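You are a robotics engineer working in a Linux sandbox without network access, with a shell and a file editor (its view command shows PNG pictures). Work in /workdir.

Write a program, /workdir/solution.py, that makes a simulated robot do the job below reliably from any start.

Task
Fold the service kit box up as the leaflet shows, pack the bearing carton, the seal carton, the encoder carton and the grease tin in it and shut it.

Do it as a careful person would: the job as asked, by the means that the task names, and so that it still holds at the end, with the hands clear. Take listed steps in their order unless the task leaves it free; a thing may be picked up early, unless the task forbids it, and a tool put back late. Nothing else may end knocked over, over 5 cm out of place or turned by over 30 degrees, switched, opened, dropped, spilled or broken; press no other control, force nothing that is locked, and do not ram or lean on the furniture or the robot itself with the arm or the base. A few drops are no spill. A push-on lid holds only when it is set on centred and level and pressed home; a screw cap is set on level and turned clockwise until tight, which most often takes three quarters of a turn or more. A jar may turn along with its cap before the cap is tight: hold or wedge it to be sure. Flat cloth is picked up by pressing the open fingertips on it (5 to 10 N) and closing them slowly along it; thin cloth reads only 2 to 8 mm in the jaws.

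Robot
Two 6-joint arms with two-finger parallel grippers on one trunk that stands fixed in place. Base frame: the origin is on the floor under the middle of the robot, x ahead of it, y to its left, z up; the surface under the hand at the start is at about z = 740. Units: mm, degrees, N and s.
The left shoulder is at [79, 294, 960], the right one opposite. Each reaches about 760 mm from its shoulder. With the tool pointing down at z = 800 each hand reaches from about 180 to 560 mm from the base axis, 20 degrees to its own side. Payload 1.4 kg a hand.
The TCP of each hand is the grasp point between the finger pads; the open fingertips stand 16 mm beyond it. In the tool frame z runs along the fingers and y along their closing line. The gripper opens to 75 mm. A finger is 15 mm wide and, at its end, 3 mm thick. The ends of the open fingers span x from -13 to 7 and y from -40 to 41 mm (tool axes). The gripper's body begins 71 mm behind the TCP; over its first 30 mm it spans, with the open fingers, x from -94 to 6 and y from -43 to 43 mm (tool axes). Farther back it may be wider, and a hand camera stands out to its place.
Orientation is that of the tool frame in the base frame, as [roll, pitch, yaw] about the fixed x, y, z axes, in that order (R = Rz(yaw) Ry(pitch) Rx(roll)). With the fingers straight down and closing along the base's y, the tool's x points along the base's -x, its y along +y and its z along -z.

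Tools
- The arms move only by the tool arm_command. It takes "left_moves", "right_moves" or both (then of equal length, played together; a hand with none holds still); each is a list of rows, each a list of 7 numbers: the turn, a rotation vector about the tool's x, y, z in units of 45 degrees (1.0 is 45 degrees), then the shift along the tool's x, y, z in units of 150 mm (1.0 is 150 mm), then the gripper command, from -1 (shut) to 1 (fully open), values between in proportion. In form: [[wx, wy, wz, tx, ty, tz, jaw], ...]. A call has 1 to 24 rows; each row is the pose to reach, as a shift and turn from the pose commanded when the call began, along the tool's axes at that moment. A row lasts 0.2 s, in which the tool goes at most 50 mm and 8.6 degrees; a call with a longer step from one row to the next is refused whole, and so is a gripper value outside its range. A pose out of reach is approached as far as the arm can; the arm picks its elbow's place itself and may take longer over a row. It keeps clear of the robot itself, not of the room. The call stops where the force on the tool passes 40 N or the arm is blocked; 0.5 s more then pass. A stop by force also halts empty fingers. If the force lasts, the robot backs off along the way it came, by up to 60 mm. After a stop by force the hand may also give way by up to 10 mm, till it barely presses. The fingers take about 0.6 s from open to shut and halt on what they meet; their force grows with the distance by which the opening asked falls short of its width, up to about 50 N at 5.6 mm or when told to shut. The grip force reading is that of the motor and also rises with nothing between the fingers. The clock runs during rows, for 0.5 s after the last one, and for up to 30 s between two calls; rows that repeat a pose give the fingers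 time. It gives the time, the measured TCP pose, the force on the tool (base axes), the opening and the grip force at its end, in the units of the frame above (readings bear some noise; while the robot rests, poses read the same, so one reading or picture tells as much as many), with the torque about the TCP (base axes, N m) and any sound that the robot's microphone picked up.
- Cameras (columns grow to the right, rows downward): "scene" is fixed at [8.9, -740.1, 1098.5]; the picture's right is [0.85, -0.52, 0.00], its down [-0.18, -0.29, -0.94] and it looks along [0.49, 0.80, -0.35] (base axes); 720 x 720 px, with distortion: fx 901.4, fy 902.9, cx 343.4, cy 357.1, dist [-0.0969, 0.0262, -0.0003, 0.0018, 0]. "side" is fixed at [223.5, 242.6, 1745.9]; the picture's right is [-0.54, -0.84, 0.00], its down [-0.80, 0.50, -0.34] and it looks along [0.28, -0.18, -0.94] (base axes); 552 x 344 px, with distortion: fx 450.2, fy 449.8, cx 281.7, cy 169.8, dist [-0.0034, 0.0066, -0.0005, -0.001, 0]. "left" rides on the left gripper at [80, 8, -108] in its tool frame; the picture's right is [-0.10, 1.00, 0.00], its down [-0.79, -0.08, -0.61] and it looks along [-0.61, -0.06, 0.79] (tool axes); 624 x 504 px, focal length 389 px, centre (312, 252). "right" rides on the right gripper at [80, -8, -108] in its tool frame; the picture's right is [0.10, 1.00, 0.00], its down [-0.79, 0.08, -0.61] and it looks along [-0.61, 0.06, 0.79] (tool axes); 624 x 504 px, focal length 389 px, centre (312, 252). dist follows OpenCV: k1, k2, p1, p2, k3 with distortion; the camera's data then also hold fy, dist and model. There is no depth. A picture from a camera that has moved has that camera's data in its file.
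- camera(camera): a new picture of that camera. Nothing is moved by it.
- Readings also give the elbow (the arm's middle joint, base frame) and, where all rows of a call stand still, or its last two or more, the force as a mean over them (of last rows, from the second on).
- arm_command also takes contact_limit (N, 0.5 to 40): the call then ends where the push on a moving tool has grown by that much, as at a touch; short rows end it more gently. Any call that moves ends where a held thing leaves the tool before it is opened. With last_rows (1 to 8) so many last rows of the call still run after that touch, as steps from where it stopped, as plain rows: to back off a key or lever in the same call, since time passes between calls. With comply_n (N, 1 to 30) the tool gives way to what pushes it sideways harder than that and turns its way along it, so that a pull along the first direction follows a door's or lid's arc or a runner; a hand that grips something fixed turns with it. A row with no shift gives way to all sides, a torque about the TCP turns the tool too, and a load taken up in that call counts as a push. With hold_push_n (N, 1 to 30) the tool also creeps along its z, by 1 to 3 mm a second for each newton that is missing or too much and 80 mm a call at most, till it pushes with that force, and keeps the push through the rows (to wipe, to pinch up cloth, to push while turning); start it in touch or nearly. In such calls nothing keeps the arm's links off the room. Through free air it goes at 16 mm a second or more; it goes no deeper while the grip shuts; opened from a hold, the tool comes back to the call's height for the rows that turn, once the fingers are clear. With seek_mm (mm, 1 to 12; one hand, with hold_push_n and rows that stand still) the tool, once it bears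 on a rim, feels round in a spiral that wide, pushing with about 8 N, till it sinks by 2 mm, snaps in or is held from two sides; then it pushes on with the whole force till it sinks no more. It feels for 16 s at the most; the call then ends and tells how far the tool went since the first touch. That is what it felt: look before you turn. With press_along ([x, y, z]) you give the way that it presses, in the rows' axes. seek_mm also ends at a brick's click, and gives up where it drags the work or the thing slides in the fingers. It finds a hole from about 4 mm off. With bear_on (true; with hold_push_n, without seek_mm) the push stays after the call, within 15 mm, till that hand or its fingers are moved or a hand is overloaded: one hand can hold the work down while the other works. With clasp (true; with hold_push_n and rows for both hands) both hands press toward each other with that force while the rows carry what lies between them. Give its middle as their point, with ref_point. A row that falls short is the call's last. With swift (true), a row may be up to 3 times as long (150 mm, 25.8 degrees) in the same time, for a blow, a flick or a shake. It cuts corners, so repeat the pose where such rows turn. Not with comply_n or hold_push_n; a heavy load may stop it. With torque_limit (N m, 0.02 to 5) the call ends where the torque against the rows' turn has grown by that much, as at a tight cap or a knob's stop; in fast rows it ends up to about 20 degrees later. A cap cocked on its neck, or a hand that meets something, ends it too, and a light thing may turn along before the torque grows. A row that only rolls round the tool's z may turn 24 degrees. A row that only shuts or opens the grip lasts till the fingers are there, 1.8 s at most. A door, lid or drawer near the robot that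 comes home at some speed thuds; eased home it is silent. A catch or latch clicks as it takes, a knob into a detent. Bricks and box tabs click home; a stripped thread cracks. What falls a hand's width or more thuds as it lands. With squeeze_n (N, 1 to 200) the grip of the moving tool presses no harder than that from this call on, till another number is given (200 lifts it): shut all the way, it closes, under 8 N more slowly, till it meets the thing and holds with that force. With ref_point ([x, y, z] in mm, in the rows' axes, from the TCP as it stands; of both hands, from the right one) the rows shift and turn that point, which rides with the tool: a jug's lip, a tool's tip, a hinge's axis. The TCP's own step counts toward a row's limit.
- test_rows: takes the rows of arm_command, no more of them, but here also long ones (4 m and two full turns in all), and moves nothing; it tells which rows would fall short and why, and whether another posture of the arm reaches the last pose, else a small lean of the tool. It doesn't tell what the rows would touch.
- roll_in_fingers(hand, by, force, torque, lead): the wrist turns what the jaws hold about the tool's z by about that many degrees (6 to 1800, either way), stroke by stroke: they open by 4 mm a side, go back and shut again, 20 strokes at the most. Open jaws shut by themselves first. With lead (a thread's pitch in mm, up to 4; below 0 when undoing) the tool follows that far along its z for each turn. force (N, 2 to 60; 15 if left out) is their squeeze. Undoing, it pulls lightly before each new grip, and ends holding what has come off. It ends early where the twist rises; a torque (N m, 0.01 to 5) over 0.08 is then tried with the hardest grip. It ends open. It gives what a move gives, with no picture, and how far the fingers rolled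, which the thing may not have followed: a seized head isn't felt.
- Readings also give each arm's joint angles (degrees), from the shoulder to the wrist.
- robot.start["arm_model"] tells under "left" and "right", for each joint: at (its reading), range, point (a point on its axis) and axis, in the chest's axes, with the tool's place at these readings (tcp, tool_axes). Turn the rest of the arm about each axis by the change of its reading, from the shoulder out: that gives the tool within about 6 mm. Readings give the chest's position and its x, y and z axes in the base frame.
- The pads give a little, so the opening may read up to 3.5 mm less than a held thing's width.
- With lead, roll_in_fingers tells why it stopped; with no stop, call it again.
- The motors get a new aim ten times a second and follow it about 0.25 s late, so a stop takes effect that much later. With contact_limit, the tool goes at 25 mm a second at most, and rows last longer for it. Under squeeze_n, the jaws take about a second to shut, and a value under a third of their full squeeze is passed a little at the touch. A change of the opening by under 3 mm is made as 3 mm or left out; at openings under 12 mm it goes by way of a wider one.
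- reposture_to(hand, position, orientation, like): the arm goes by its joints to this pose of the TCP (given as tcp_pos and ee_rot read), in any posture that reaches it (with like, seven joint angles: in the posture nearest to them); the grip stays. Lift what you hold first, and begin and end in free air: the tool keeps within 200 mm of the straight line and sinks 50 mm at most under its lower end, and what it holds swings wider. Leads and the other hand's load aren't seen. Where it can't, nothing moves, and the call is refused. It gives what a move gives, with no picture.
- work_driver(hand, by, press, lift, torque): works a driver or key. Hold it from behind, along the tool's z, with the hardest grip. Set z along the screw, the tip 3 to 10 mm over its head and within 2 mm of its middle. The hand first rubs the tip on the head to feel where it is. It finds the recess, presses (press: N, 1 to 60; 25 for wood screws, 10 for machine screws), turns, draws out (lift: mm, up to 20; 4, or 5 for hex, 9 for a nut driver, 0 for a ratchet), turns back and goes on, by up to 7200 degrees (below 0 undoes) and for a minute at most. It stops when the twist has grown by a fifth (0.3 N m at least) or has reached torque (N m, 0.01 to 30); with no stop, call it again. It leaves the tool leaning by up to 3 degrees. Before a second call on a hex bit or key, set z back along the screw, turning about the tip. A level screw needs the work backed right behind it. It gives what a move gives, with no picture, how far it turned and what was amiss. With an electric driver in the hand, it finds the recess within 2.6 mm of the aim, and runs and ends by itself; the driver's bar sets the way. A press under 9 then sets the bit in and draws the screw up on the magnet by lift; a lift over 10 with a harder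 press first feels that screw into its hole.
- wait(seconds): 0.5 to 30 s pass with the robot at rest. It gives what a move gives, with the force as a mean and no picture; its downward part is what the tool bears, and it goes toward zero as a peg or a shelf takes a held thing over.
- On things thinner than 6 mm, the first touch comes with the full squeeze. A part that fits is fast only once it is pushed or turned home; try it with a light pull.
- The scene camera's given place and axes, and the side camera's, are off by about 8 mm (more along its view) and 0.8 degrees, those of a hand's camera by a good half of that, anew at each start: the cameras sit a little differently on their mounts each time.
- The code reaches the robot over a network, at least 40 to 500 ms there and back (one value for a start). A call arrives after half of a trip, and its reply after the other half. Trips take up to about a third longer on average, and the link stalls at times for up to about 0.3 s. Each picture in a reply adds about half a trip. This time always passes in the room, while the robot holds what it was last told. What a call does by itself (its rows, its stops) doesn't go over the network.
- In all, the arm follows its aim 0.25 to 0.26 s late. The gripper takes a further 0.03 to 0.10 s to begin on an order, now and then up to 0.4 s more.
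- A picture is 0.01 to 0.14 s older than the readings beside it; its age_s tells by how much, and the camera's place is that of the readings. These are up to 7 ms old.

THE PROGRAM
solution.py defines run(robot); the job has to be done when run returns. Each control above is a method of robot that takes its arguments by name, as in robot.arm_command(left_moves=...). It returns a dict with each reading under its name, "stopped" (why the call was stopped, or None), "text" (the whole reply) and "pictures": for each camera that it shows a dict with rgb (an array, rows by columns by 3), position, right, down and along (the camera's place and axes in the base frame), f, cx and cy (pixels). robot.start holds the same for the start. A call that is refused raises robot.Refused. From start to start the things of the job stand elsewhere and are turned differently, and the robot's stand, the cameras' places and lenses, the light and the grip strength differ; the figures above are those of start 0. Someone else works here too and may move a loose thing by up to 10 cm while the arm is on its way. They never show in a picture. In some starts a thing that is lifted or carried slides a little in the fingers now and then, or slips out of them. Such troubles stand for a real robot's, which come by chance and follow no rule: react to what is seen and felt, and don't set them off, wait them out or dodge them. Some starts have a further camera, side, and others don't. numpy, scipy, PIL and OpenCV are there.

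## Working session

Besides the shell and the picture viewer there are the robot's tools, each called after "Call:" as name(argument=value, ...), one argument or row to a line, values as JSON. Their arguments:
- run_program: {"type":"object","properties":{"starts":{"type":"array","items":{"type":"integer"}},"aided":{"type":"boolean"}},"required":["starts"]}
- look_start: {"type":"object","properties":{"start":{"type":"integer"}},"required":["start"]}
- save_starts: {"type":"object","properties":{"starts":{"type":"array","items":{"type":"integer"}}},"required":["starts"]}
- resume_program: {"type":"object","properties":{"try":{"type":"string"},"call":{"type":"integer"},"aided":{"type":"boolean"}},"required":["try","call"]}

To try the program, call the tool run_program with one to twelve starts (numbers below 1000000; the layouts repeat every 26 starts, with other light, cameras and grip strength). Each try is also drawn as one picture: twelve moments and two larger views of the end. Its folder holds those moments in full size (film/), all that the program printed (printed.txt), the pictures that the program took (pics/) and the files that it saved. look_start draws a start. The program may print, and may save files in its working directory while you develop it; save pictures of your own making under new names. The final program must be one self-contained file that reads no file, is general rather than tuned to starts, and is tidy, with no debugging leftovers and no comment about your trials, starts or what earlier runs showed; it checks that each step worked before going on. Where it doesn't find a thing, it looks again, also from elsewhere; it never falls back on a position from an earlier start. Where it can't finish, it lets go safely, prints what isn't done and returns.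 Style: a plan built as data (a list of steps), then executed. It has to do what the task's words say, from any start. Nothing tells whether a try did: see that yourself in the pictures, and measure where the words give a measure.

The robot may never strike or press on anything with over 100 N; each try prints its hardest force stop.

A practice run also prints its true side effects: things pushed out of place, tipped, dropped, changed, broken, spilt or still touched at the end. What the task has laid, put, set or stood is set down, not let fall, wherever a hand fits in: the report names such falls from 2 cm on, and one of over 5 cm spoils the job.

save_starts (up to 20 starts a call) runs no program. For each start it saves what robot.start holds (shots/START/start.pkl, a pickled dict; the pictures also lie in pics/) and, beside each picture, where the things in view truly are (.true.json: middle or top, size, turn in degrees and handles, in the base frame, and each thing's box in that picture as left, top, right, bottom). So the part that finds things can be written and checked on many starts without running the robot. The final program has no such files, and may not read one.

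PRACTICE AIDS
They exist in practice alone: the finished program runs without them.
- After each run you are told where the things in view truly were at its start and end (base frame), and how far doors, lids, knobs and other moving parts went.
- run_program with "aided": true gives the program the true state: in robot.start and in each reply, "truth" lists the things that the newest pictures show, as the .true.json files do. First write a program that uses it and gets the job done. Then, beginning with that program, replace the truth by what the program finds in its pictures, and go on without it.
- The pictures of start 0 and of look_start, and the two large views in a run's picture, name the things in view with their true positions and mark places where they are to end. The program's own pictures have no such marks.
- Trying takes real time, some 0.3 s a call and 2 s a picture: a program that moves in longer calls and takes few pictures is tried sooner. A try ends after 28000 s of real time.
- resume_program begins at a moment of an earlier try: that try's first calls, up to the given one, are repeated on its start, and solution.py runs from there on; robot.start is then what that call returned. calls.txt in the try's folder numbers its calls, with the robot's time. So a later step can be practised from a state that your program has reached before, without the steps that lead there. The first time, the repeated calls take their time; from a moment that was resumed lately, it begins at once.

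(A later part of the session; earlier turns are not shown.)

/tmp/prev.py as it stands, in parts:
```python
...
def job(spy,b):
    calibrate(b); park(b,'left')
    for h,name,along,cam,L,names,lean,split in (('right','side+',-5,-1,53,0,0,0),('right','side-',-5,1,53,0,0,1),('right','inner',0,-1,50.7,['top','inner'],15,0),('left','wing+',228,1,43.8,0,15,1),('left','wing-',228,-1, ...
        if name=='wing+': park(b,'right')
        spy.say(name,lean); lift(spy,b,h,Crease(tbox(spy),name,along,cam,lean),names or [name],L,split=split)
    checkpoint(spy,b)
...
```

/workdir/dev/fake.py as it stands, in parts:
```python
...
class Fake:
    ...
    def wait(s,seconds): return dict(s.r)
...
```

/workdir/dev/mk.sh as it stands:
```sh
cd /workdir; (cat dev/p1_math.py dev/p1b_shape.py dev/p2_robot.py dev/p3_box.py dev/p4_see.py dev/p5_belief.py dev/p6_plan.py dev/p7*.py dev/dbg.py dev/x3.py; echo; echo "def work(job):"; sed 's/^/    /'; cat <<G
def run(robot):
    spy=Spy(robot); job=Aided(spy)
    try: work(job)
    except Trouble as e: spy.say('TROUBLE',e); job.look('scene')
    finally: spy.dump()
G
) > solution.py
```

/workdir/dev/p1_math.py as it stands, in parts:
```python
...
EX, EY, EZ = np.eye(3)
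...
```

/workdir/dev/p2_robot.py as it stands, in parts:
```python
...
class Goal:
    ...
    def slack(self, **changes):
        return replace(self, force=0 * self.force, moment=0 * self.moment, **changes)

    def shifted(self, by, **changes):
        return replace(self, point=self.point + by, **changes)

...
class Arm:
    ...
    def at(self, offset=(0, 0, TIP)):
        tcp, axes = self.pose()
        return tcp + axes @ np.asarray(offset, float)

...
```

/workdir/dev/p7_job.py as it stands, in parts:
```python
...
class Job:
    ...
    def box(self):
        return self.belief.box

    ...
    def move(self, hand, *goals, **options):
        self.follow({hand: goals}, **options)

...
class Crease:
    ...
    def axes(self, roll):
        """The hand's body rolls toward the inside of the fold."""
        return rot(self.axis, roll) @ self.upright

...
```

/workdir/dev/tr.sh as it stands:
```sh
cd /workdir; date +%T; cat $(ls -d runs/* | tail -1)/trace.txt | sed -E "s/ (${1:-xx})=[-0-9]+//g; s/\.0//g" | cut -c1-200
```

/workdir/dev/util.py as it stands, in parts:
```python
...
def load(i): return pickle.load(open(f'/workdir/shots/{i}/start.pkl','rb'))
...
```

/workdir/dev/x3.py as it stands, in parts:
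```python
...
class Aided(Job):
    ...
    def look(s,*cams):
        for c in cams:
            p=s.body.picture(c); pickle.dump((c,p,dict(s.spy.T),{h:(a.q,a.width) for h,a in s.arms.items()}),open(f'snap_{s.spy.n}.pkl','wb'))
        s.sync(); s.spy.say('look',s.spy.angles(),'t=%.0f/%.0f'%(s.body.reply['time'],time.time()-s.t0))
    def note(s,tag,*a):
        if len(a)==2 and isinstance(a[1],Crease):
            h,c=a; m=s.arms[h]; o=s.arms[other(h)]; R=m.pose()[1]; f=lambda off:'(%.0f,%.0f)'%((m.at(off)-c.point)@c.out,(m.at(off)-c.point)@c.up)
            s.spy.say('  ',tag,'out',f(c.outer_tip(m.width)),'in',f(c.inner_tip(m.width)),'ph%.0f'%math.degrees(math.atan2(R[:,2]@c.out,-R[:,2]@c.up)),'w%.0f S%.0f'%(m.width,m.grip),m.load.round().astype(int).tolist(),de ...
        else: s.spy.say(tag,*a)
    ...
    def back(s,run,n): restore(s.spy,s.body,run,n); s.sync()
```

```bash
cd /workdir/dev; cat p4_see.py p5_belief.py; ls ../tmp/*.png; ls ../runs/062*/ ../runs/062*/film
```

```text
# ------------------------------------------------------------------ vision

@dataclass
class Camera:
    position: np.ndarray
    axes: np.ndarray  # columns: right, down, along
    focal: np.ndarray
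    centre: np.ndarray
    distortion: np.ndarray

    @classmethod
    def of(cls, picture):
        u, _, v = np.linalg.svd(np.column_stack([picture[k] for k in ("right", "down", "along")]))
        return cls(np.array(picture["position"], float), u @ v, vec(picture["f"], picture.get("fy", picture["f"])),
                   vec(picture["cx"], picture["cy"]), np.array(picture.get("dist", np.zeros(5)), float))

    def moved(self, change):
        """Shifted and turned along its own axes."""
        return replace(self, position=self.position + self.axes @ change[:3], axes=self.axes @ turned_by(change[3:]))

    def depth(self, points):
        return (points - self.position) @ self.axes[:, 2]

    def project(self, points):
        p = (points - self.position) @ self.axes
        return p[..., :2] / np.maximum(p[..., 2:], 10.0) * self.focal + self.centre

    def on_level(self, pixels, z):
        rays = np.concatenate([(pixels - self.centre) / self.focal, np.ones_like(pixels[..., :1])], -1) @ self.axes.T
        return self.position + rays * ((z - self.position[2]) / np.minimum(rays[..., 2:], -1e-3))


CARD_TINT, TABLE_TINT, GREY_TINT = vec(0.43, 0.12), vec(-0.35, 0.04), vec(0.04, 0.02)


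def tints(rgb):
    """Red against blue, and green against both: neither depends on the brightness."""
    r, g, b = np.log(rgb + 8).transpose(2, 0, 1)
    return np.dstack([r - b, 2 * g - r - b])


def colour_cast(tint):
    """The camera's cast, and the share of the picture that bears it out."""
    tint = tint[::3, ::3].reshape(-1, 2)
    casts = np.arange(-0.33, 0.33, 0.01)[:, None]
    card, table, grey = (np.abs(tint[:, 0] - t[0] - casts) < 0.04 for t in (CARD_TINT, TABLE_TINT, GREY_TINT))
    k = (card.mean(1) ** 0.25 + table.mean(1) ** 0.25 + 0.5 * grey.mean(1) ** 0.25).argmax()
    offsets = np.vstack([tint[card[k]] - CARD_TINT, tint[table[k]] - TABLE_TINT, np.zeros(2)])
    return np.median(offsets, 0), min(card[k].mean(), table[k].mean())


class View:
    """A picture freed of distortion. Its warmth is 1 on card, -1 on the table and 0 on grey."""

    def __init__(self, name, picture, casts):
        self.name, self.camera = name, Camera.of(picture)
        rgb, c = np.ascontiguousarray(picture["rgb"]), self.camera
        if c.distortion.any():
            rgb = cv2.undistort(rgb, np.array([[c.focal[0], 0, c.centre[0]], [0, c.focal[1], c.centre[1]], [0, 0, 1]]), c.distortion)
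        self.rgb = cv2.GaussianBlur(rgb.astype(np.float32), (0, 0), 0.7)
        tint = tints(self.rgb)
        casts[name] = max(casts.get(name, (0, -1)), colour_cast(tint), key=lambda cast: cast[1])
        self.tint = (tint - casts[name][0]).astype(np.float32)
        self.light = np.log(self.rgb.mean(2) + 8)
        self.warmth = (self.tint[..., 0] - GREY_TINT[0]) / (CARD_TINT[0] - GREY_TINT[0])
        self.warmth = self.warmth.astype(np.float32)
        self.size = vec(rgb.shape[1], rgb.shape[0])

    def sample(self, image, pixels):
        flat = pixels.reshape(1, -1, 2).astype(np.float32)
        out = np.concatenate([cv2.remap(image, flat[:, k:k + 30000], None, cv2.INTER_LINEAR)[0]
                              for k in range(0, flat.shape[1], 30000)])
        return out.reshape(pixels.shape[:-1] + image.shape[2:])

    def shows(self, pixels, margin=3):
        return ((pixels > margin) & (pixels < self.size - 1 - margin)).all(-1)


def edge_samples(spacing=5.0):
    """Points along the panels' edges: panel index, place, direction."""
    rows = []
    for k, p in enumerate(PANELS.values()):
        for a, b in zip(p.outline, np.roll(p.outline, -1, 0)):
            count = int(np.linalg.norm(b - a) / spacing)
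            rows += [(k, a + (b - a) * (i + 0.5) / count, unit(b - a)) for i in range(count)]
    return [np.array(column) for column in zip(*rows)]


EDGE_PANEL, EDGE_PLACE, EDGE_ALONG = edge_samples()


def placed(box, panels, places):
    frames = box.frames()
    r, t = (np.array([frames[n][k] for n in PANELS]) for k in (0, 1))
    return apply(r[panels], places) + t[panels]


def silhouette(box, camera, size, scale=1.0):
    mask = np.zeros((int(size[1] * scale), int(size[0] * scale)), np.uint8)
    for slab in box.slabs().values():
        if camera.depth(slab).max() > 20:
            for face in camera.project(slab):
                corners = np.clip(((face + 0.5) * scale - 0.5) * 8, -1e5, 1e5)
                cv2.fillPoly(mask, [corners.round().astype(np.int32)], 1, shift=3)
    return mask


def match_outline(view, camera, box, reach):
    """Pair points of the model's outline with the nearest step from card to table colour."""
    out = np.cross(EDGE_ALONG, EZ)
    faces = [EDGE_PLACE + k * CARD / 2 * EZ for k in (1, -1)]
    upper, lower, ahead, beyond = (placed(box, EDGE_PANEL, p) for p in (*faces, faces[0] + EDGE_ALONG, faces[0] + out))
    pixel = camera.project(upper)
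    along = camera.project(ahead) - pixel
    normal = along[:, ::-1] * (1, -1) / np.maximum(np.linalg.norm(along, axis=1, keepdims=True), 1e-6)
    normal *= np.sign(((camera.project(beyond) - pixel) * normal).sum(1))[:, None]
    low = ((camera.project(lower) - pixel) * normal).sum(1) > 0
    places = np.where(low[:, None], faces[1], faces[0])
    pixel = np.where(low[:, None], camera.project(lower), pixel)
    mask = silhouette(box, camera, view.size).astype(np.float32)
    keep = view.shows(pixel) & (camera.depth(upper) > 40)
    for distance in (2.5, 5):
        keep &= view.sample(mask, pixel + distance * normal) < 0.3
    steps = np.arange(-reach - 3, reach + 3.1, 0.5)
    lines = pixel[:, None] + steps[:, None] * normal[:, None]
    warmth = view.sample(view.warmth, lines)
    inside, outside = warmth[:, :-12], warmth[:, 12:]
    drop = (warmth[:, 4:-8] - warmth[:, 8:-4]) * (inside > 0.4) * (outside < -0.5) * view.shows(lines[:, 6:-6])
    best = (drop * (1 - 0.5 * np.abs(steps[6:-6]) / reach)).argmax(1)
    rows = np.arange(len(best))
    keep &= drop[rows, best] > 0.45
    near = np.clip(best[:, None] + np.arange(-3, 4), 0, drop.shape[1] - 1)
    weight = np.maximum(drop[rows[:, None], near], 1e-6) ** 2
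    found = pixel + normal * ((steps[6:-6][near] * weight).sum(1) / weight.sum(1))[:, None]
    return EDGE_PANEL[keep], places[keep], found[keep], normal[keep]


def fingertips(view, expected):
    """The tips of the open fingers, where they stand out against card or table."""
    found = []
    for x, y in expected.astype(int):
        window = np.s_[y - 36:y + 70, x - 40:x + 40]
        finger = (np.abs(view.warmth[window]) < 0.55).astype(np.uint8)
        finger = cv2.morphologyEx(finger, cv2.MORPH_OPEN, np.ones((5, 5)))
        labels = cv2.connectedComponents(finger)[1]
        finger = labels == np.bincount(labels[-1], weights=finger[-1]).argmax()
        widths = finger.sum(1)
        top = (widths > 0).argmax()
        if 3 < top < 68 and 10 <= widths[top + 8] <= 21 and 22 <= widths[top + 24] <= 38:
            found.append(vec(x - 40 + np.nonzero(finger[top:top + 4])[1].mean(), y - 36 + top))
    return np.array(found) if len(found) == 2 else None


# ------------------------------------------------------------------ belief
# One Kalman filter holds the errors of the arms and cameras, the box's place and its folds.

BLOCK = {"left": np.s_[0:18], "right": np.s_[18:36], "scene": np.s_[36:42], "side": np.s_[42:48],
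         "blur": np.s_[48:54], "place": np.s_[54:57], "folds": np.s_[57:57 + len(PANELS)]}
FOLD = {name: 57 + k for k, name in enumerate(PANELS)}
ARM_DOUBT = vec(1, 1.5, 1.5, 2.5, 2.5, 2, 6, 6, 5, 0.7, 0.9, 0.4, 3.5, 3.5, 4.5, 0.4, 0.4, 0.4)
CAMERA_DOUBT = vec(6, 6, 9, 0.6, 0.6, 0.6)
PICTURE_DOUBT = vec(0.3, 0.3, 0.3, 0.1, 0.1, 0.1)
FINGER_APEX = np.array([[4.1, -39.5, TIP], [4.1, 39.5, TIP]])


def carried_by():
    """For each pair of panels, whether the first turns with the second's crease."""
    names = list(PANELS)
    table = np.zeros((len(names), len(names)))
    for k, name in enumerate(names):
        while name != "floor":
            table[k, names.index(name)] = 1
            name = PANELS[name].parent
    return table


CARRIED_BY = carried_by()


class Belief:
    def __init__(self, body):
        self.body, self.casts, self.mounts, self.seen_at = body, {}, {}, {}
        self.x = np.zeros(BLOCK["folds"].stop)
        self.cov = np.diag(np.r_[ARM_DOUBT, ARM_DOUBT, CAMERA_DOUBT, CAMERA_DOUBT, PICTURE_DOUBT,
                                 30, 30, 10, np.full(len(PANELS), 0.2)] ** 2)
        for h, arm in body.arms.items():
            c = Camera.of(body.robot.start["pictures"][h])
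            self.mounts[h] = arm.read_axes.T @ (c.position - arm.read_tcp), arm.read_axes.T @ c.axes
            self.seen_at[h] = arm.q

    @property
    def box(self):
        return self.box_of(self.x)

    @staticmethod
    def box_of(x):
        return Box(x[54:56].copy(), x[56], dict(zip(PANELS, x[BLOCK["folds"]])))

    def assume(self, index, value, doubt):
        self.x[index] = value
        self.cov[index, :] = self.cov[:, index] = 0
        index = np.arange(len(self.x))[index]
        self.cov[index, index] = np.square(doubt)

    def loosen(self, index, doubt):
        index = np.arange(len(self.x))[index]
        self.cov[index, index] += np.square(doubt)

    def view(self, name, picture=None):
        view = View(name, picture or self.body.picture(name), self.casts)
        if name in HANDS:
            place, axes = self.mounts[name]
            tool = view.camera.axes @ axes.T
            view.q = inverse(name, view.camera.position - tool @ place, tool)
            view.width = self.body.arms[name].width
        return view

    def camera(self, view, x=None):
        x = self.x if x is None else x
        error, camera = x[BLOCK[view.name]], view.camera
        if view.name in HANDS:
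            (tcp, tool), (place, axes) = true_pose(view.name, view.q, error), self.mounts[view.name]
            camera = replace(camera, position=tcp + tool @ place, axes=tool @ axes)
        return camera.moved(error[-6:])

    def drift(self, view):
        """What the error model leaves out grows with the way that the joints have gone."""
        if view.name in HANDS:
            way = np.sqrt(np.abs(view.q - self.seen_at[view.name]) / 30)
            self.loosen(BLOCK[view.name], np.r_[way * (0.05, 0.08, 0.08, 0.15, 0.15, 0.1), np.zeros(12)])
            self.seen_at[view.name] = view.q

    def learn_mount(self, view):
        """Place a hand's camera by where it sees the open fingertips."""
        place, axes = self.mounts[view.name]
        camera = replace(view.camera, position=place, axes=axes)
        found = fingertips(view, camera.project(FINGER_APEX)) if view.width > OPEN - 1 else None
        if found is None:
            return False
        mount = np.arange(len(self.x))[BLOCK[view.name]][-6:]
        tips = lambda change: camera.moved(change).project(FINGER_APEX).ravel()
        slope = np.zeros((4, len(self.x)))
        slope[:, mount] = np.transpose([tips(self.x[mount] + e) - tips(self.x[mount]) for e in np.eye(6)])
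        gain = self.cov @ slope.T @ np.linalg.inv(slope @ self.cov @ slope.T + 1.5 ** 2 * np.eye(4))
        self.x = self.x + gain @ (found.ravel() - tips(self.x[mount]))
        self.cov = self.cov - gain @ slope @ self.cov
        return True

    def slopes(self, view, x, panels, places, normals):
        """Pixels of points on the box, and how they move along their normals with the state."""
        box, steady = self.box_of(x), self.camera(view, x)
        camera, points = steady.moved(x[BLOCK["blur"]]), placed(box, panels, places)
        pixels = camera.project(points)
        local = np.column_stack([normals * camera.focal, -(normals * (pixels - camera.centre)).sum(1)])
        pull = local @ camera.axes.T / np.maximum(camera.depth(points), 10)[:, None]
        about = lambda centre: np.radians(np.cross(points - centre, pull))
        by_camera = -np.hstack([pull, about(camera.position)])
        slope = np.zeros((len(points), len(x)))
        for k in range(len(x))[BLOCK[view.name]]:
            other = self.camera(view, x + 0.01 * (np.arange(len(x)) == k))
            slope[:, k] = by_camera @ np.r_[other.position - steady.position, turn_of(other.axes @ steady.axes.T)] / 0.01
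        slope[:, BLOCK["blur"]] = np.hstack([by_camera[:, :3] @ camera.axes, by_camera[:, 3:] @ camera.axes])
        slope[:, BLOCK["place"]] = np.column_stack([pull[:, :2], about(box.at(0, 0))[:, 2]])
        for k, (name, (r, t)) in enumerate(list(box.frames().items())[1:]):
            slope[:, FOLD[name]] = about(r @ PANELS[name].pivot + t) @ r @ PANELS[name].axis * CARRIED_BY[panels, k]
        return pixels, slope

    def fit(self, view, reaches=(24, 16, 10, 6, 4, 3)):
        """Draw the model onto the picture's edges. Returns the share of them that agree."""
        self.drift(view)
        self.assume(BLOCK["blur"], 0, PICTURE_DOUBT)
        prior, x = np.linalg.inv(self.cov), self.x.copy()
        for reach in reaches:
            camera = self.camera(view, x).moved(x[BLOCK["blur"]])
            panels, places, found, normals = match_outline(view, camera, self.box_of(x), reach)
            if len(found) < 12:
                return 0.0
            for _ in range(2):
                pixels, slope = self.slopes(view, x, panels, places, normals)
                miss, scale = ((pixels - found) * normals).sum(1), max(0.7, reach / 4)
                weight = 1 / (scale ** 2 + miss ** 2) / 4
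                information = prior + slope.T @ (slope * weight[:, None])
                x = x - np.linalg.solve(information, slope.T @ (weight * miss) + prior @ (x - self.x))
        self.x, self.cov = x, np.linalg.inv(information)
        for h, arm in self.body.arms.items():
            arm.error = x[BLOCK[h]][:12].copy()
        return float((np.abs(miss) < 1.5).mean())
../tmp/a.png
../tmp/all0.png
../tmp/all1.png
../tmp/lay.png
../tmp/leaf19.png
../tmp/leaf21.png
../tmp/rect.png
../tmp/s.png
../runs/062_start17/:
calls.txt
ck_609.pkl
ck_623.pkl
ck_631.pkl
film
film.png
log.pkl
pics
printed.txt
snap_586.pkl
snap_592.pkl
snap_595.pkl
snap_597.pkl
snap_599.pkl
snap_601.pkl
snap_603.pkl
snap_605.pkl
snap_607.pkl
snap_609.pkl
snap_615.pkl
snap_617.pkl
snap_619.pkl
snap_621.pkl
snap_623.pkl
snap_625.pkl
snap_627.pkl
snap_630.pkl
snap_631.pkl
solution.py
trace.txt

../runs/062_start17/film:
00_957s.png
01_957s.png
02_994s.png
03_994s.png
04_994s.png
05_995s.png
06_995s.png
07_1002s.png
08_1002s.png
09_1002s.png
10_1003s.png
11_1003s.png
```

View /workdir/tmp/leaf19.png

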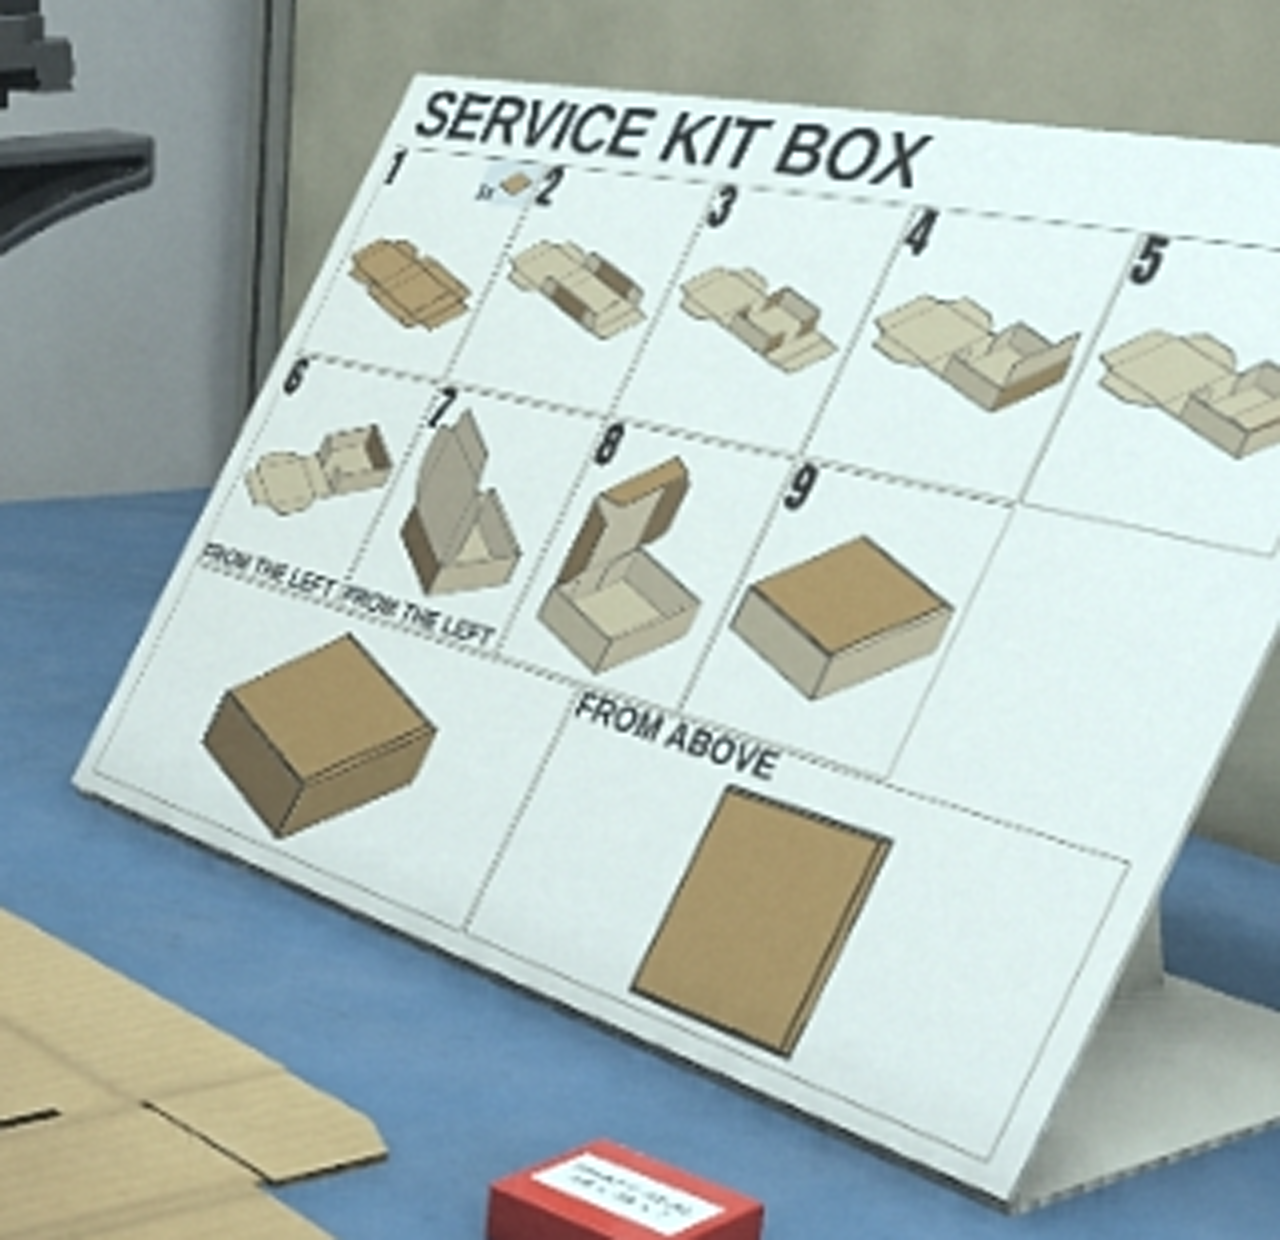

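View /workdir/tmp/leaf21.png

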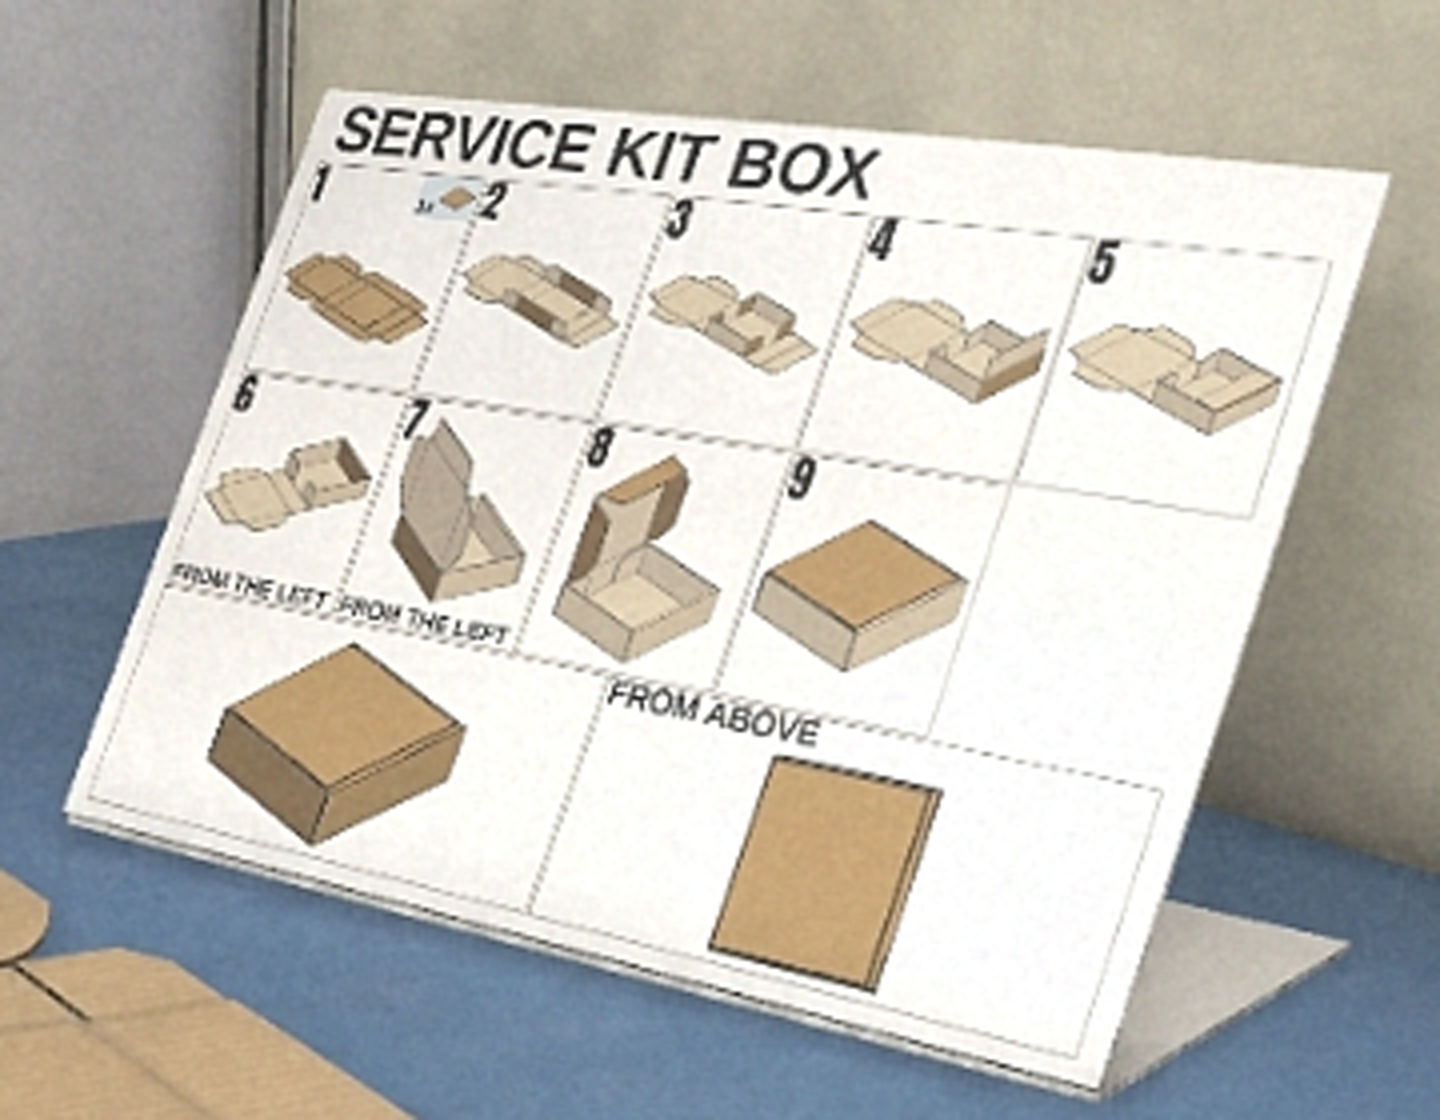

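```bash
cd /workdir; bash dev/tr.sh 'lfe|rfe|fw|wt|iw|lbe|rbe|ls|rs'; python3 - <<'E'
import pickle
c,p,T,q=pickle.load(open('runs/062_start17/snap_623.pkl','rb'))
for k,v in T.items(): print(k,{a:b for a,b in v.items() if a not in('box','name')})
E
```

```text
04:28:05
584 shut left (0, -1, 10) 0.3 0.8 (-90, 55, 0)
586 look llw=90 bw=34 lf=92 rlw=89 box [394, -109, 741] 2 0 t=962/2
592 look llw=90 bw=34 lf=92 rlw=89 box [394, -108, 741] 2 0 t=970/6
595 look llw=90 bw=48 lf=92 rlw=89 box [394, -108, 741] 2 0 t=972/8
595   slope 50 [1. 1. 1.] [1. 1. 1.] [ 2.  0. -2.]
597 look llw=90 bw=66 l=3 lf=92 rlw=89 box [394, -108, 741] 1 0 t=974/9
597   slope 70 [-0.  1. -1.] [0. 1. 0.] [-1.  1. -2.]
599 look llw=90 bw=81 l=5 lf=92 rlw=89 box [394, -108, 741] 1 0 t=976/10
599   slope 88 [ 2. -1. -1.] [ 2.  1. -0.] [ 1.  1. -2.]
601 look llw=90 bw=90 l=13 lf=92 rlw=89 box [394, -108, 741] 1 0 t=977/11
601   slope 104 [ 2. -0. -4.] [ 2.  1. -2.] [-4.  4. -1.]
603 look llw=90 bw=90 l=30 lf=92 rlw=89 box [394, -108, 742] 1 0 t=978/12
603   slope 120 [-0.  0. -0.] [ 2.  1. -3.] [-3.  4. -0.]
605 look llw=90 bw=90 l=45 lf=92 rlw=89 box [394, -108, 741] 1 0 t=979/13
605   slope 135 [0. 1. 1.] [ 3.  1. -2.] [-2.  4. -0.]
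607 look llw=90 bw=90 l=56 lf=92 rlw=89 box [394, -108, 741] 1 0 t=981/14
607   slope 148 [ 0.  0. -2.] [ 3.  1. -3.] [-5.  5.  0.]
609 look llw=90 bw=90 l=69 lf=92 rlw=89 box [394, -108, 741] 1 0 t=982/16
609   slope 159 [-0.  3.  0.] [ 3.  3. -3.] [ 4. -4.  1.]
609 CHECKPOINT 609
615 look llw=90 bw=90 l=69 lf=115 rlw=89 box [394, -108, 741] 1 0 t=987/19
615 [ -1.36373136 -59.80025857  70.24847444]
617 look llw=89 bw=87 l=83 lf=110 rlw=89 box [394, -104, 741] 1 0 t=988/20
617   slope 167 [ 1. -3.  6.] [3. 1. 1.] [-6.  4.  3.]
619 look llw=89 bw=87 l=83 lf=98 rlw=89 box [394, -104, 741] 1 0 t=990/21
621 look llw=89 bw=88 l=90 lf=97 rlw=89 box [393, -103, 741] 1 0 t=991/22
621   slope 173 [ 3. -3. 10.] [ 5. -1.  7.] [-4.  4.  2.]
623 look llw=89 bw=90 l=92 lf=98 rlw=89 box [393, -103, 741] 1 0 t=992/23
623   slope 180 [ 2. -5.  6.] [ 6. -4. 10.] [-4.  5.  0.]
623 CHECKPOINT 623
625 look llw=89 bw=89 l=82 lf=97 rlw=89 box [393, -103, 741] 1 0 t=994/24
627 look llw=89 bw=82 l=60 lf=97 rlw=89 box [393, -103, 741] 1 0 t=995/26
631 look llw=89 bw=52 l=52 lf=97 rlw=89 box [394, -103, 741] 1 0 t=1002/29
631 CHECKPOINT 631
 {'centre': [393.0, -103.0, 741.0], 'size': [183.0, 163.0, 3.0], 'yaw': 1.0, 'tilt': 0, 'foot_top_z': [740.0, 743.0]}
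bearing carton {'centre': [435.0, -135.0, 751.0], 'size': [44.0, 44.0, 17.0], 'yaw': -89.0, 'tilt': 0, 'foot_top_z': [743.0, 760.0]}
inside {'top': [394.0, -106.0, 743.0], 'size': [156.0, 126.0], 'yaw': 1.0}
seal carton {'centre': [359.0, -136.0, 751.0], 'size': [50.0, 46.0, 16.0], 'yaw': 92.0, 'tilt': 0, 'foot_top_z': [743.0, 759.0]}
encoder carton {'centre': [353.0, -74.0, 752.0], 'size': [62.0, 46.0, 19.0], 'yaw': -89.0, 'tilt': 0, 'foot_top_z': [743.0, 762.0]}
grease tin {'centre': [429.0, -73.0, 752.0], 'size': [46.0, 46.0, 18.0], 'yaw': -119.0, 'tilt': 0, 'foot_top_z': [743.0, 761.0]}
left back ear {'centre': [331.0, -26.0, 768.0], 'handles': [[353.0, -26.0, 757.0]], 'moves': 'turns', 'axis': [-0.02, 0.0, -1.0], 'pivot': [301.0, -26.0, 769.0], 'now': 90.0, 'shut_open': [90.0, 0.0]}
left lid wing {'centre': [306.0, -102.0, 770.0], 'handles': [[306.0, -114.0, 753.0]], 'moves': 'turns', 'axis': [0.01, -1.0, -0.05], 'pivot': [306.0, -100.0, 791.0], 'now': 89.4, 'shut_open': [90.0, 0.0]}
back wall {'centre': [392.0, -22.0, 768.0], 'moves': 'turns', 'axis': [1.0, 0.01, 0.0], 'pivot': [392.0, -22.0, 741.0], 'now': 90.4, 'shut_open': [90.0, 0.0]}
left side {'centre': [302.0, -105.0, 768.0], 'moves': 'turns', 'axis': [-0.01, 1.0, 0.0], 'pivot': [302.0, -105.0, 741.0], 'now': 90.9, 'shut_open': [90.0, 0.0]}
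lid {'centre': [393.0, -99.0, 791.0], 'moves': 'turns', 'axis': [1.0, 0.01, 0.0], 'pivot': [392.0, -22.0, 794.0], 'now': 92.2, 'shut_open': [90.0, 0.0]}
left front ear {'centre': [335.0, -190.0, 768.0], 'handles': [[358.0, -189.0, 757.0]], 'moves': 'turns', 'axis': [0.02, 0.0, 1.0], 'pivot': [306.0, -190.0, 769.0], 'now': 89.6, 'shut_open': [90.0, 0.0]}
front wall {'centre': [394.0, -185.0, 768.0], 'moves': 'turns', 'axis': [-1.0, -0.01, 0.0], 'pivot': [394.0, -185.0, 741.0], 'now': 89.6, 'shut_open': [90.0, 0.0]}
wall top {'centre': [394.0, -182.0, 795.0], 'moves': 'turns', 'axis': [-1.0, -0.01, 0.0], 'pivot': [394.0, -185.0, 794.0], 'now': 78.8, 'shut_open': [90.0, 0.0]}
inner wall {'centre': [394.0, -178.0, 770.0], 'handles': [[394.0, -178.0, 752.0]], 'moves': 'turns', 'axis': [-1.0, -0.01, 0.0], 'pivot': [394.0, -179.0, 796.0], 'now': 100.2, 'shut_open': [90.0, 0.0]}
lid flap {'centre': [394.0, -171.0, 766.0], 'handles': [[394.0, -169.0, 751.0]], 'moves': 'turns', 'axis': [1.0, 0.01, 0.0], 'pivot': [394.0, -175.0, 787.0], 'now': 97.5, 'shut_open': [90.0, 0.0]}
right side {'centre': [485.0, -102.0, 768.0], 'moves': 'turns', 'axis': [0.01, -1.0, 0.0], 'pivot': [485.0, -102.0, 741.0], 'now': 90.4, 'shut_open': [90.0, 0.0]}
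right front ear {'centre': [459.0, -185.0, 768.0], 'handles': [[436.0, -186.0, 763.0]], 'moves': 'turns', 'axis': [0.01, 0.0, -1.0], 'pivot': [488.0, -184.0, 769.0], 'now': 89.6, 'shut_open': [90.0, 0.0]}
right back ear {'centre': [454.0, -25.0, 768.0], 'handles': [[432.0, -25.0, 763.0]], 'moves': 'turns', 'axis': [-0.01, 0.0, 1.0], 'pivot': [484.0, -24.0, 769.0], 'now': 90.0, 'shut_open': [90.0, 0.0]}
box leaflet {'centre': [694.0, -101.0, 873.0], 'size': [420.0, 193.0, 265.0], 'yaw': -71.0, 'tilt': 0, 'foot_top_z': [740.0, 1005.0]}
right lid wing {'centre': [481.0, -100.0, 770.0], 'handles': [[481.0, -112.0, 753.0]], 'moves': 'turns', 'axis': [-0.01, 1.0, 0.05], 'pivot': [480.0, -98.0, 791.0], 'now': 88.7, 'shut_open': [90.0, 0.0]}
taped stock carton {'centre': [840.0, -510.0, 820.0], 'size': [260.0, 180.0, 160.0], 'yaw': -92.0, 'tilt': 0, 'foot_top_z': [740.0, 900.0]}
```

View /workdir/runs/062_start17/film.png

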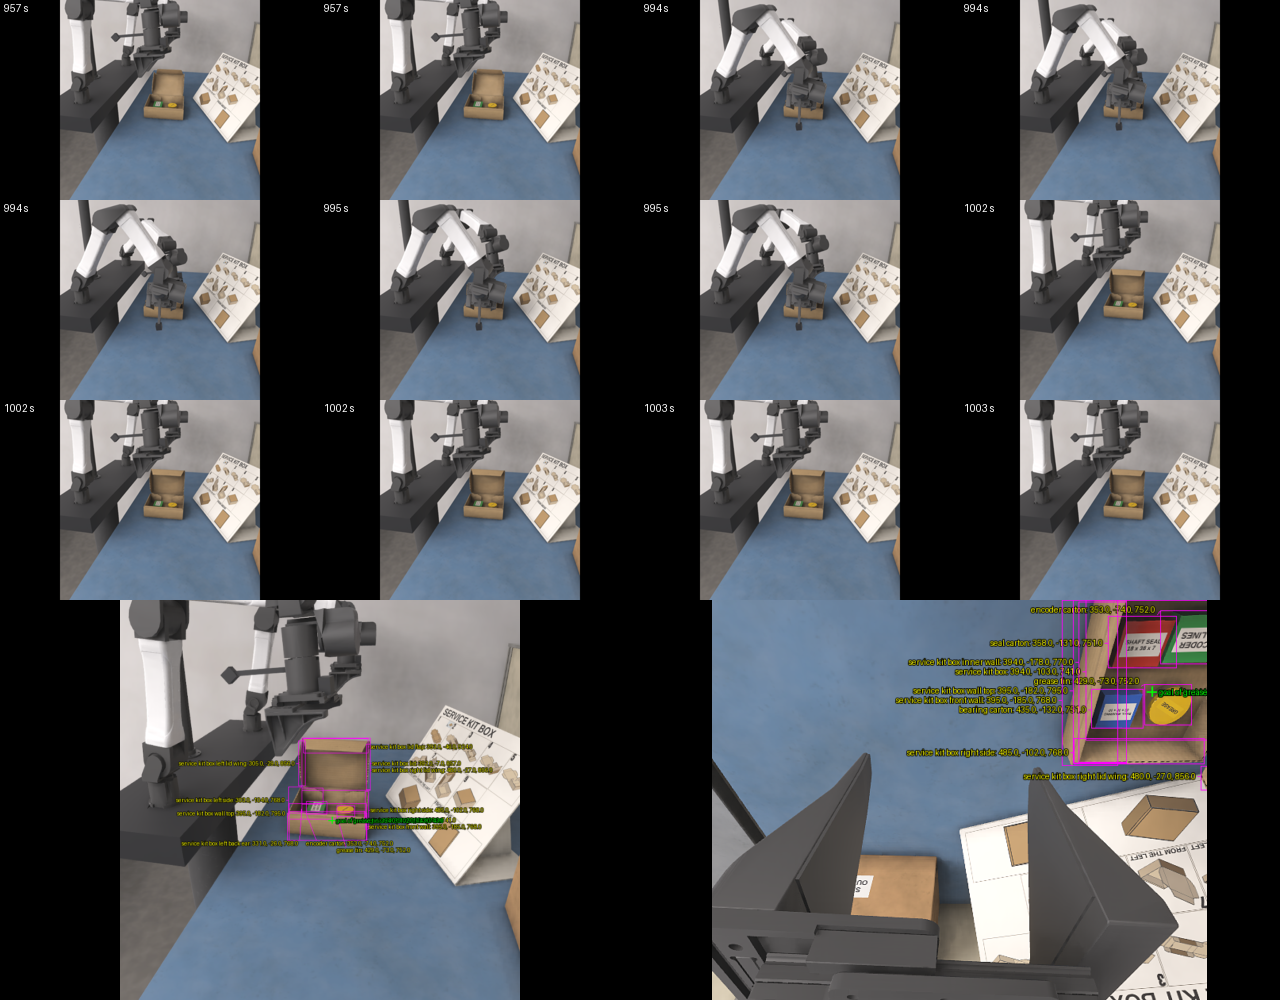

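```bash
cd /workdir; cat > tmp/body.txt <<'E'
job.back('062',623)
a=job.arms['left']; g=a.goal; box=job.box
p=a.at(); g=replace(g,point=p)
for f in (10,20,30):
    job.body.move('left',replace(g,force=-f*EZ),hold=6)
    job.look('right'); job.note(f,a.load.round(),((a.at()-box.at(0,0))@box.axes).round(1),job.body.reply['stopped'])
job.body.move('left',replace(g,force=-30*EZ-8*box.axes[:,1]),hold=6)
job.look('right'); job.note('fwd',a.load.round(),((a.at()-box.at(0,0))@box.axes).round(1),job.body.reply['stopped'])
for k in range(3):
    job.body.robot.wait(seconds=20)
job.look('right')
job.move('left',g.slack(),g.slack().shifted(15*EZ),step=10); job.look('right')
job.move('left',g.slack().shifted(120*EZ+40*box.axes[:,1]),step=10); job.look('right','scene')
E
bash dev/mk.sh < tmp/body.txt
```

```text
(no output)
```

Call:
resume_program(
  try="062_start17",
  call=623,
  aided=true,
)

```text
start 17: the program ran to its end; ended at 1072 s after 17 calls; force stops 0; side effects: sk box lid is still touched; picture: runs/063_start17/film.png
truly, at the start (base frame, mm): service kit box middle [391.0, -77.0, 741.0], turned 0.0 degrees; bearing carton middle [302.0, -438.0, 748.0], turned 109.0 degrees; service kit box inside top [391.0, -75.0, 743.0], turned 0.0 degrees; seal carton middle [438.0, -441.0, 748.0], turned -105.0 degrees; encoder carton middle [551.0, 367.0, 749.0], turned 67.0 degrees; grease tin middle [265.0, 311.0, 749.0], turned 45.0 degrees; service kit box left back ear middle [273.0, 31.0, 741.0], turned to 0.0 degrees (shut 90.0, open 0.0); service kit box left lid wing middle [284.0, 138.0, 741.0], turned to 0.0 degrees (shut 90.0, open 0.0); service kit box back wall middle [391.0, 31.0, 741.0], turned to -0.0 degrees (shut 90.0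, open 0.0); service kit box left side middle [272.0, -76.0, 741.0], turned to 0.0 degrees (shut 90.0, open 0.0); service kit box lid middle [391.0, 134.0, 741.0], turned to 0.0 degrees (shut 90.0, open 0.0); service kit box left front ear middle [272.0, -184.0, 741.0], turned to -0.0 degrees (shut 90.0, open 0.0); service kit box front wall middle [390.0, -185.0, 741.0], turned to -0.0 degrees (shut 90.0, open 0.0); service kit box wall top middle [390.0, -215.0, 741.0], turned to -0.0 degrees (shut 90.0, open 0.0); service kit box inner wall middle [390.0, -244.0, 741.0], turned to -0.0 degrees (shut 90.0, open 0.0); service kit box lid flap middle [391.0, 233.0, 741.0], turned to 0.0 degrees (shut 90.0, open 0.0)
truly, at the end (base frame, mm): service kit box middle [393.0, -107.0, 741.0], turned 1.0 degrees; bearing carton middle [434.0, -135.0, 751.0], turned -89.0 degrees; service kit box inside top [393.0, -105.0, 743.0], turned 1.0 degrees; seal carton middle [358.0, -135.0, 751.0], turned 91.0 degrees; encoder carton middle [352.0, -77.0, 752.0], turned -89.0 degrees; grease tin middle [428.0, -76.0, 752.0], turned -119.0 degrees; service kit box lid flap middle [393.0, -127.0, 891.0], turned to 97.4 degrees (shut 90.0, open 0.0); service kit box wall top middle [394.0, -185.0, 795.0], turned to 78.8 degrees (shut 90.0, open 0.0); service kit box front wall middle [394.0, -188.0, 768.0], turned to 89.6 degrees (shut 90.0, open 0.0); service kit box inner wall middle [394.0, -181.0, 770.0], turned to 100.3 degrees (shut 90.0, open 0.0); service kit box lid middle [392.0, -62.0, 850.0], turned to 56.2 degrees (shut 90.0, open 0.0); service kit box left lid wing middle [305.0, -81.0, 839.0], turned to 89.4 degrees (shut 90.0, open 0.0); service kit box right lid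 wing middle [480.0, -78.0, 839.0], turned to 88.6 degrees (shut 90.0, open 0.0); service kit box right side middle [484.0, -105.0, 768.0], turned to 90.3 degrees (shut 90.0, open 0.0); service kit box left side middle [302.0, -108.0, 768.0], turned to 90.6 degrees (shut 90.0, open 0.0); service kit box back wall middle [392.0, -18.0, 767.0], turned to 75.0 degrees (shut 90.0, open 0.0)
truly, parts that move: service kit box left back ear turns from 90 (shut) to 0 (open) degrees: 0 at the start, 0 to 90 on the way, 90 at the end; service kit box left lid wing turns from 90 (shut) to 0 (open) degrees: 0 at the start, 0 to 89.6 on the way, 89.4 at the end; service kit box back wall turns from 90 (shut) to 0 (open) degrees: -0 at the start, -0 to 91 on the way, 75 at the end; service kit box left side turns from 90 (shut) to 0 (open) degrees: 0 at the start, 0 to 91 on the way, 90.6 at the end; service kit box lid turns from 90 (shut) to 0 (open) degrees: 0 at the start, -0.2 to 92.2 on the way, 56.2 at the end; service kit box left front ear turns from 90 (shut) to 0 (open) degrees: -0 at the start, -0 to -0 on the way, -0 at the end; service kit box front wall turns from 90 (shut) to 0 (open) degrees: -0 at the start, -0 to 89.6 on the way, 89.6 at the end; service kit box wall top turns from 90 (shut) to 0 (open) degrees: -0 at the start, -0 to 78.9 on the way, 78.8 at the end
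```

```bash
cd /workdir; bash dev/tr.sh 'lfe|rfe|fw|wt|iw|ls|rs'
```

```text
04:30:54
625 look lbe=90 llw=89 bw=90 l=92 lf=98 rbe=90 rlw=89 box [393, -103, 741] 1 0 t=994/2
625 10 [ 3. -3. 10.] [ -1.6 -41.3  45.6] None
627 look lbe=90 llw=89 bw=90 l=92 lf=98 rbe=90 rlw=89 box [393, -104, 741] 1 0 t=997/3
627 20 [ 2.  0. 19.] [ -2.8 -40.9  42. ] None
629 look lbe=90 llw=89 bw=90 l=92 lf=99 rbe=90 rlw=89 box [393, -104, 741] 1 0 t=999/5
629 30 [-0.  2. 27.] [ -6.4 -36.7  32.3] None
631 look lbe=90 llw=89 bw=91 l=92 lf=100 rbe=90 rlw=89 box [393, -104, 741] 1 0 t=1002/6
631 fwd [ 0.  8. 27.] [ -4.8 -42.7  40. ] None
635 look lbe=90 llw=89 bw=91 l=92 lf=103 rbe=90 rlw=89 box [393, -107, 741] 1 0 t=1002/31
637 look lbe=90 llw=89 bw=88 l=87 lf=97 rbe=90 rlw=89 box [393, -107, 741] 1 0 t=1068/33
640 look lbe=90 llw=89 bw=75 l=56 lf=97 rbe=90 rlw=89 box [393, -107, 741] 1 0 t=1071/36
```

```bash
cd /workdir; for r in 055 057 059; do echo == $r; grep -n "job.back" -A12 runs/${r}_start17/solution.py | grep -v "^.*def " | tail -14 | cut -c1-220; done; tail -3 runs/055_start17/trace.txt | cut -c1-250; cat dev/fake.py; cat tmp/d.py
```

```text
== 055
1459:    job.back('053',370)
1460-    turn_ear(job,'back ear-')
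1461-    turn_ear(job,'back ear+')
1462-    job.rest('left'); job.rest('right'); job.look('scene')
1463-    job.ck()
1464-    raise_back(job)
1465-    job.rest('left'); job.rest('right'); job.look('scene')
1466-    job.ck()
1468-    spy=Spy(robot); job=Aided(spy)
1469-    try: work(job)
1470-    except Trouble as e: spy.say('TROUBLE',e); job.look('scene')
1471-    finally: spy.dump()
== 057
1568:    job.back('055',410)
1569-    fold_over(job,'flap',44.4,(-30,0,30),100)
1570-    job.ck()
1571-    fold_over(job,'wing-',43.8,(205,228,250),90)
1572-    fold_over(job,'wing+',43.8,(205,228,250),90)
1573-    job.rest('left'); job.rest('right'); job.look('scene')
1574-    job.ck()
1576-    spy=Spy(robot); job=Aided(spy)
1577-    try: work(job)
1578-    except Trouble as e: spy.say('TROUBLE',e); job.look('scene')
1579-    finally: spy.dump()
== 059
1626:    job.back('057',466)
1627-    raise_back(job)
1628-    job.rest('left'); job.rest('right'); job.look('scene')
1629-    job.ck()
1630-    for name,cell in zip(('encoder carton','grease tin','seal carton','bearing carton'),CELLS): pack(job,name,cell)
1631-    job.rest('left'); job.rest('right'); job.look('scene','side')
1632-    job.ck()
1634-    spy=Spy(robot); job=Aided(spy)
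1635-    try: work(job)
1636-    except Trouble as e: spy.say('TROUBLE',e); job.look('scene')
1637-    finally: spy.dump()
424 look lbe=90 llw=81 bw=17 ls=91 lfe=90 fw=90 wt=80 iw=99 lf=63 rs=91 rfe=90 rbe=91 rlw=85 box [395.0, -105.0, 741.0] 2.0 0 t=724/56
428 look lbe=90 llw=81 bw=17 ls=91 lfe=90 fw=90 wt=80 iw=99 lf=63 rs=91 rfe=90 rbe=91 rlw=85 box [395.0, -105.0, 741.0] 2.0 0 t=730/59
428 CHECKPOINT 428
"""A kinematic stand-in for the robot, to check planning without a try."""
import sys,os,time,pickle,json,numpy as np
sys.path.insert(0,'/workdir'); sys.path.insert(0,'/workdir/dev'); os.chdir('/workdir/tmp')
import solution as S, util
from scipy.spatial.transform import Rotation as Ro
class Fake:
    Refused=ValueError
    def __init__(s,i,run=None,n=None):
        s.start=util.load(i); s.start['truth']=list(util.truth(i).values()); s.r={k:v for k,v in s.start.items() if k not in('pictures','truth')}; s.r.update(text='',stopped=None)
        if run:
            import glob; A=pickle.load(open(glob.glob(f'/workdir/runs/{run}_*')[0]+f'/ck_{n}.pkl','rb'))[0]
            for h in A: s.r[h+'_tcp_pos']=A[h]['commanded'][0]; s.r[h+'_ee_rot']=Ro.from_matrix(A[h]['commanded'][1]).as_euler('xyz',degrees=True)
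    def arm_command(s,left_moves=None,right_moves=None,**k):
        for h,m in (('left',left_moves),('right',right_moves)):
            if m:
                R=Ro.from_euler('xyz',s.r[h+'_ee_rot'],degrees=True).as_matrix(); x=np.array(m[-1])
                s.r[h+'_tcp_pos']=s.r[h+'_tcp_pos']+R@x[3:6]*150; s.r[h+'_ee_rot']=Ro.from_matrix(R@S.turned_by(x[:3]*45)).as_euler('xyz',degrees=True); s.r[h+'_grip_width']=(x[6]+1)*37.5
                n=len(m)
        s.r['time']+=.2*n+.5; return dict(s.r)
    def camera(s,camera): return dict(s.r,pictures={camera:s.start['pictures'][camera]})
    def wait(s,seconds): return dict(s.r)
def pin(job,way):
    down=way.goals[0]; job.travel(way.hand,way.goals[-1]); job.move(way.hand,down.slack()); return down
S.pin=pin
t=time.time(); S.run(Fake(int(sys.argv[1]),*sys.argv[2:4])); print(''.join(l[:170].rstrip()+'\n' for l in open('trace.txt') if l.split()[1] not in('look',) and '  ' not in l[:8]),'%.0f s'%(time.time()-t))
import sys; sys.path.insert(0,'/workdir'); sys.path.insert(0,'/workdir/dev')
import os; os.chdir('/workdir/tmp')
from solution import *
import util
np.set_printoptions(precision=1,suppress=True,linewidth=170)
class F:
    Refused=ValueError
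    def __init__(s,i): s.start=util.load(i); s.start['truth']=list(util.truth(i).values())
def mkjob(i=17): return Aided(Spy(F(i)))
def why(job,ways,blocks,n=8):
    out=[]
    for w in ways:
        g=Goal.stack(w.goals); a=job.arms[w.hand]; told=a.joints_for(g); true=inverse(w.hand,g.tcp,g.axes)
        room=joint_room(told); P=balls(w.hand,true,g.jaw); T=balls(w.hand,told,g.jaw)
        su=self_unease(T); ru=room_unease(P,blocks)
        j=np.minimum(told-JOINT_LOW,JOINT_HIGH-told).argmin(-1)
        out.append((unease(room.min()-1,5.)+su.max()+ru.max(),w,room,j,su,ru))
    for c,w,room,j,su,ru in sorted(out,key=lambda o:o[0])[:n]:
        print('%.1f'%c,w.hand,w.detail if not isinstance(w.detail,Crease) else w.detail.stance,'room',room.round(),'j',j+1,'self',su,'env',ru)
```

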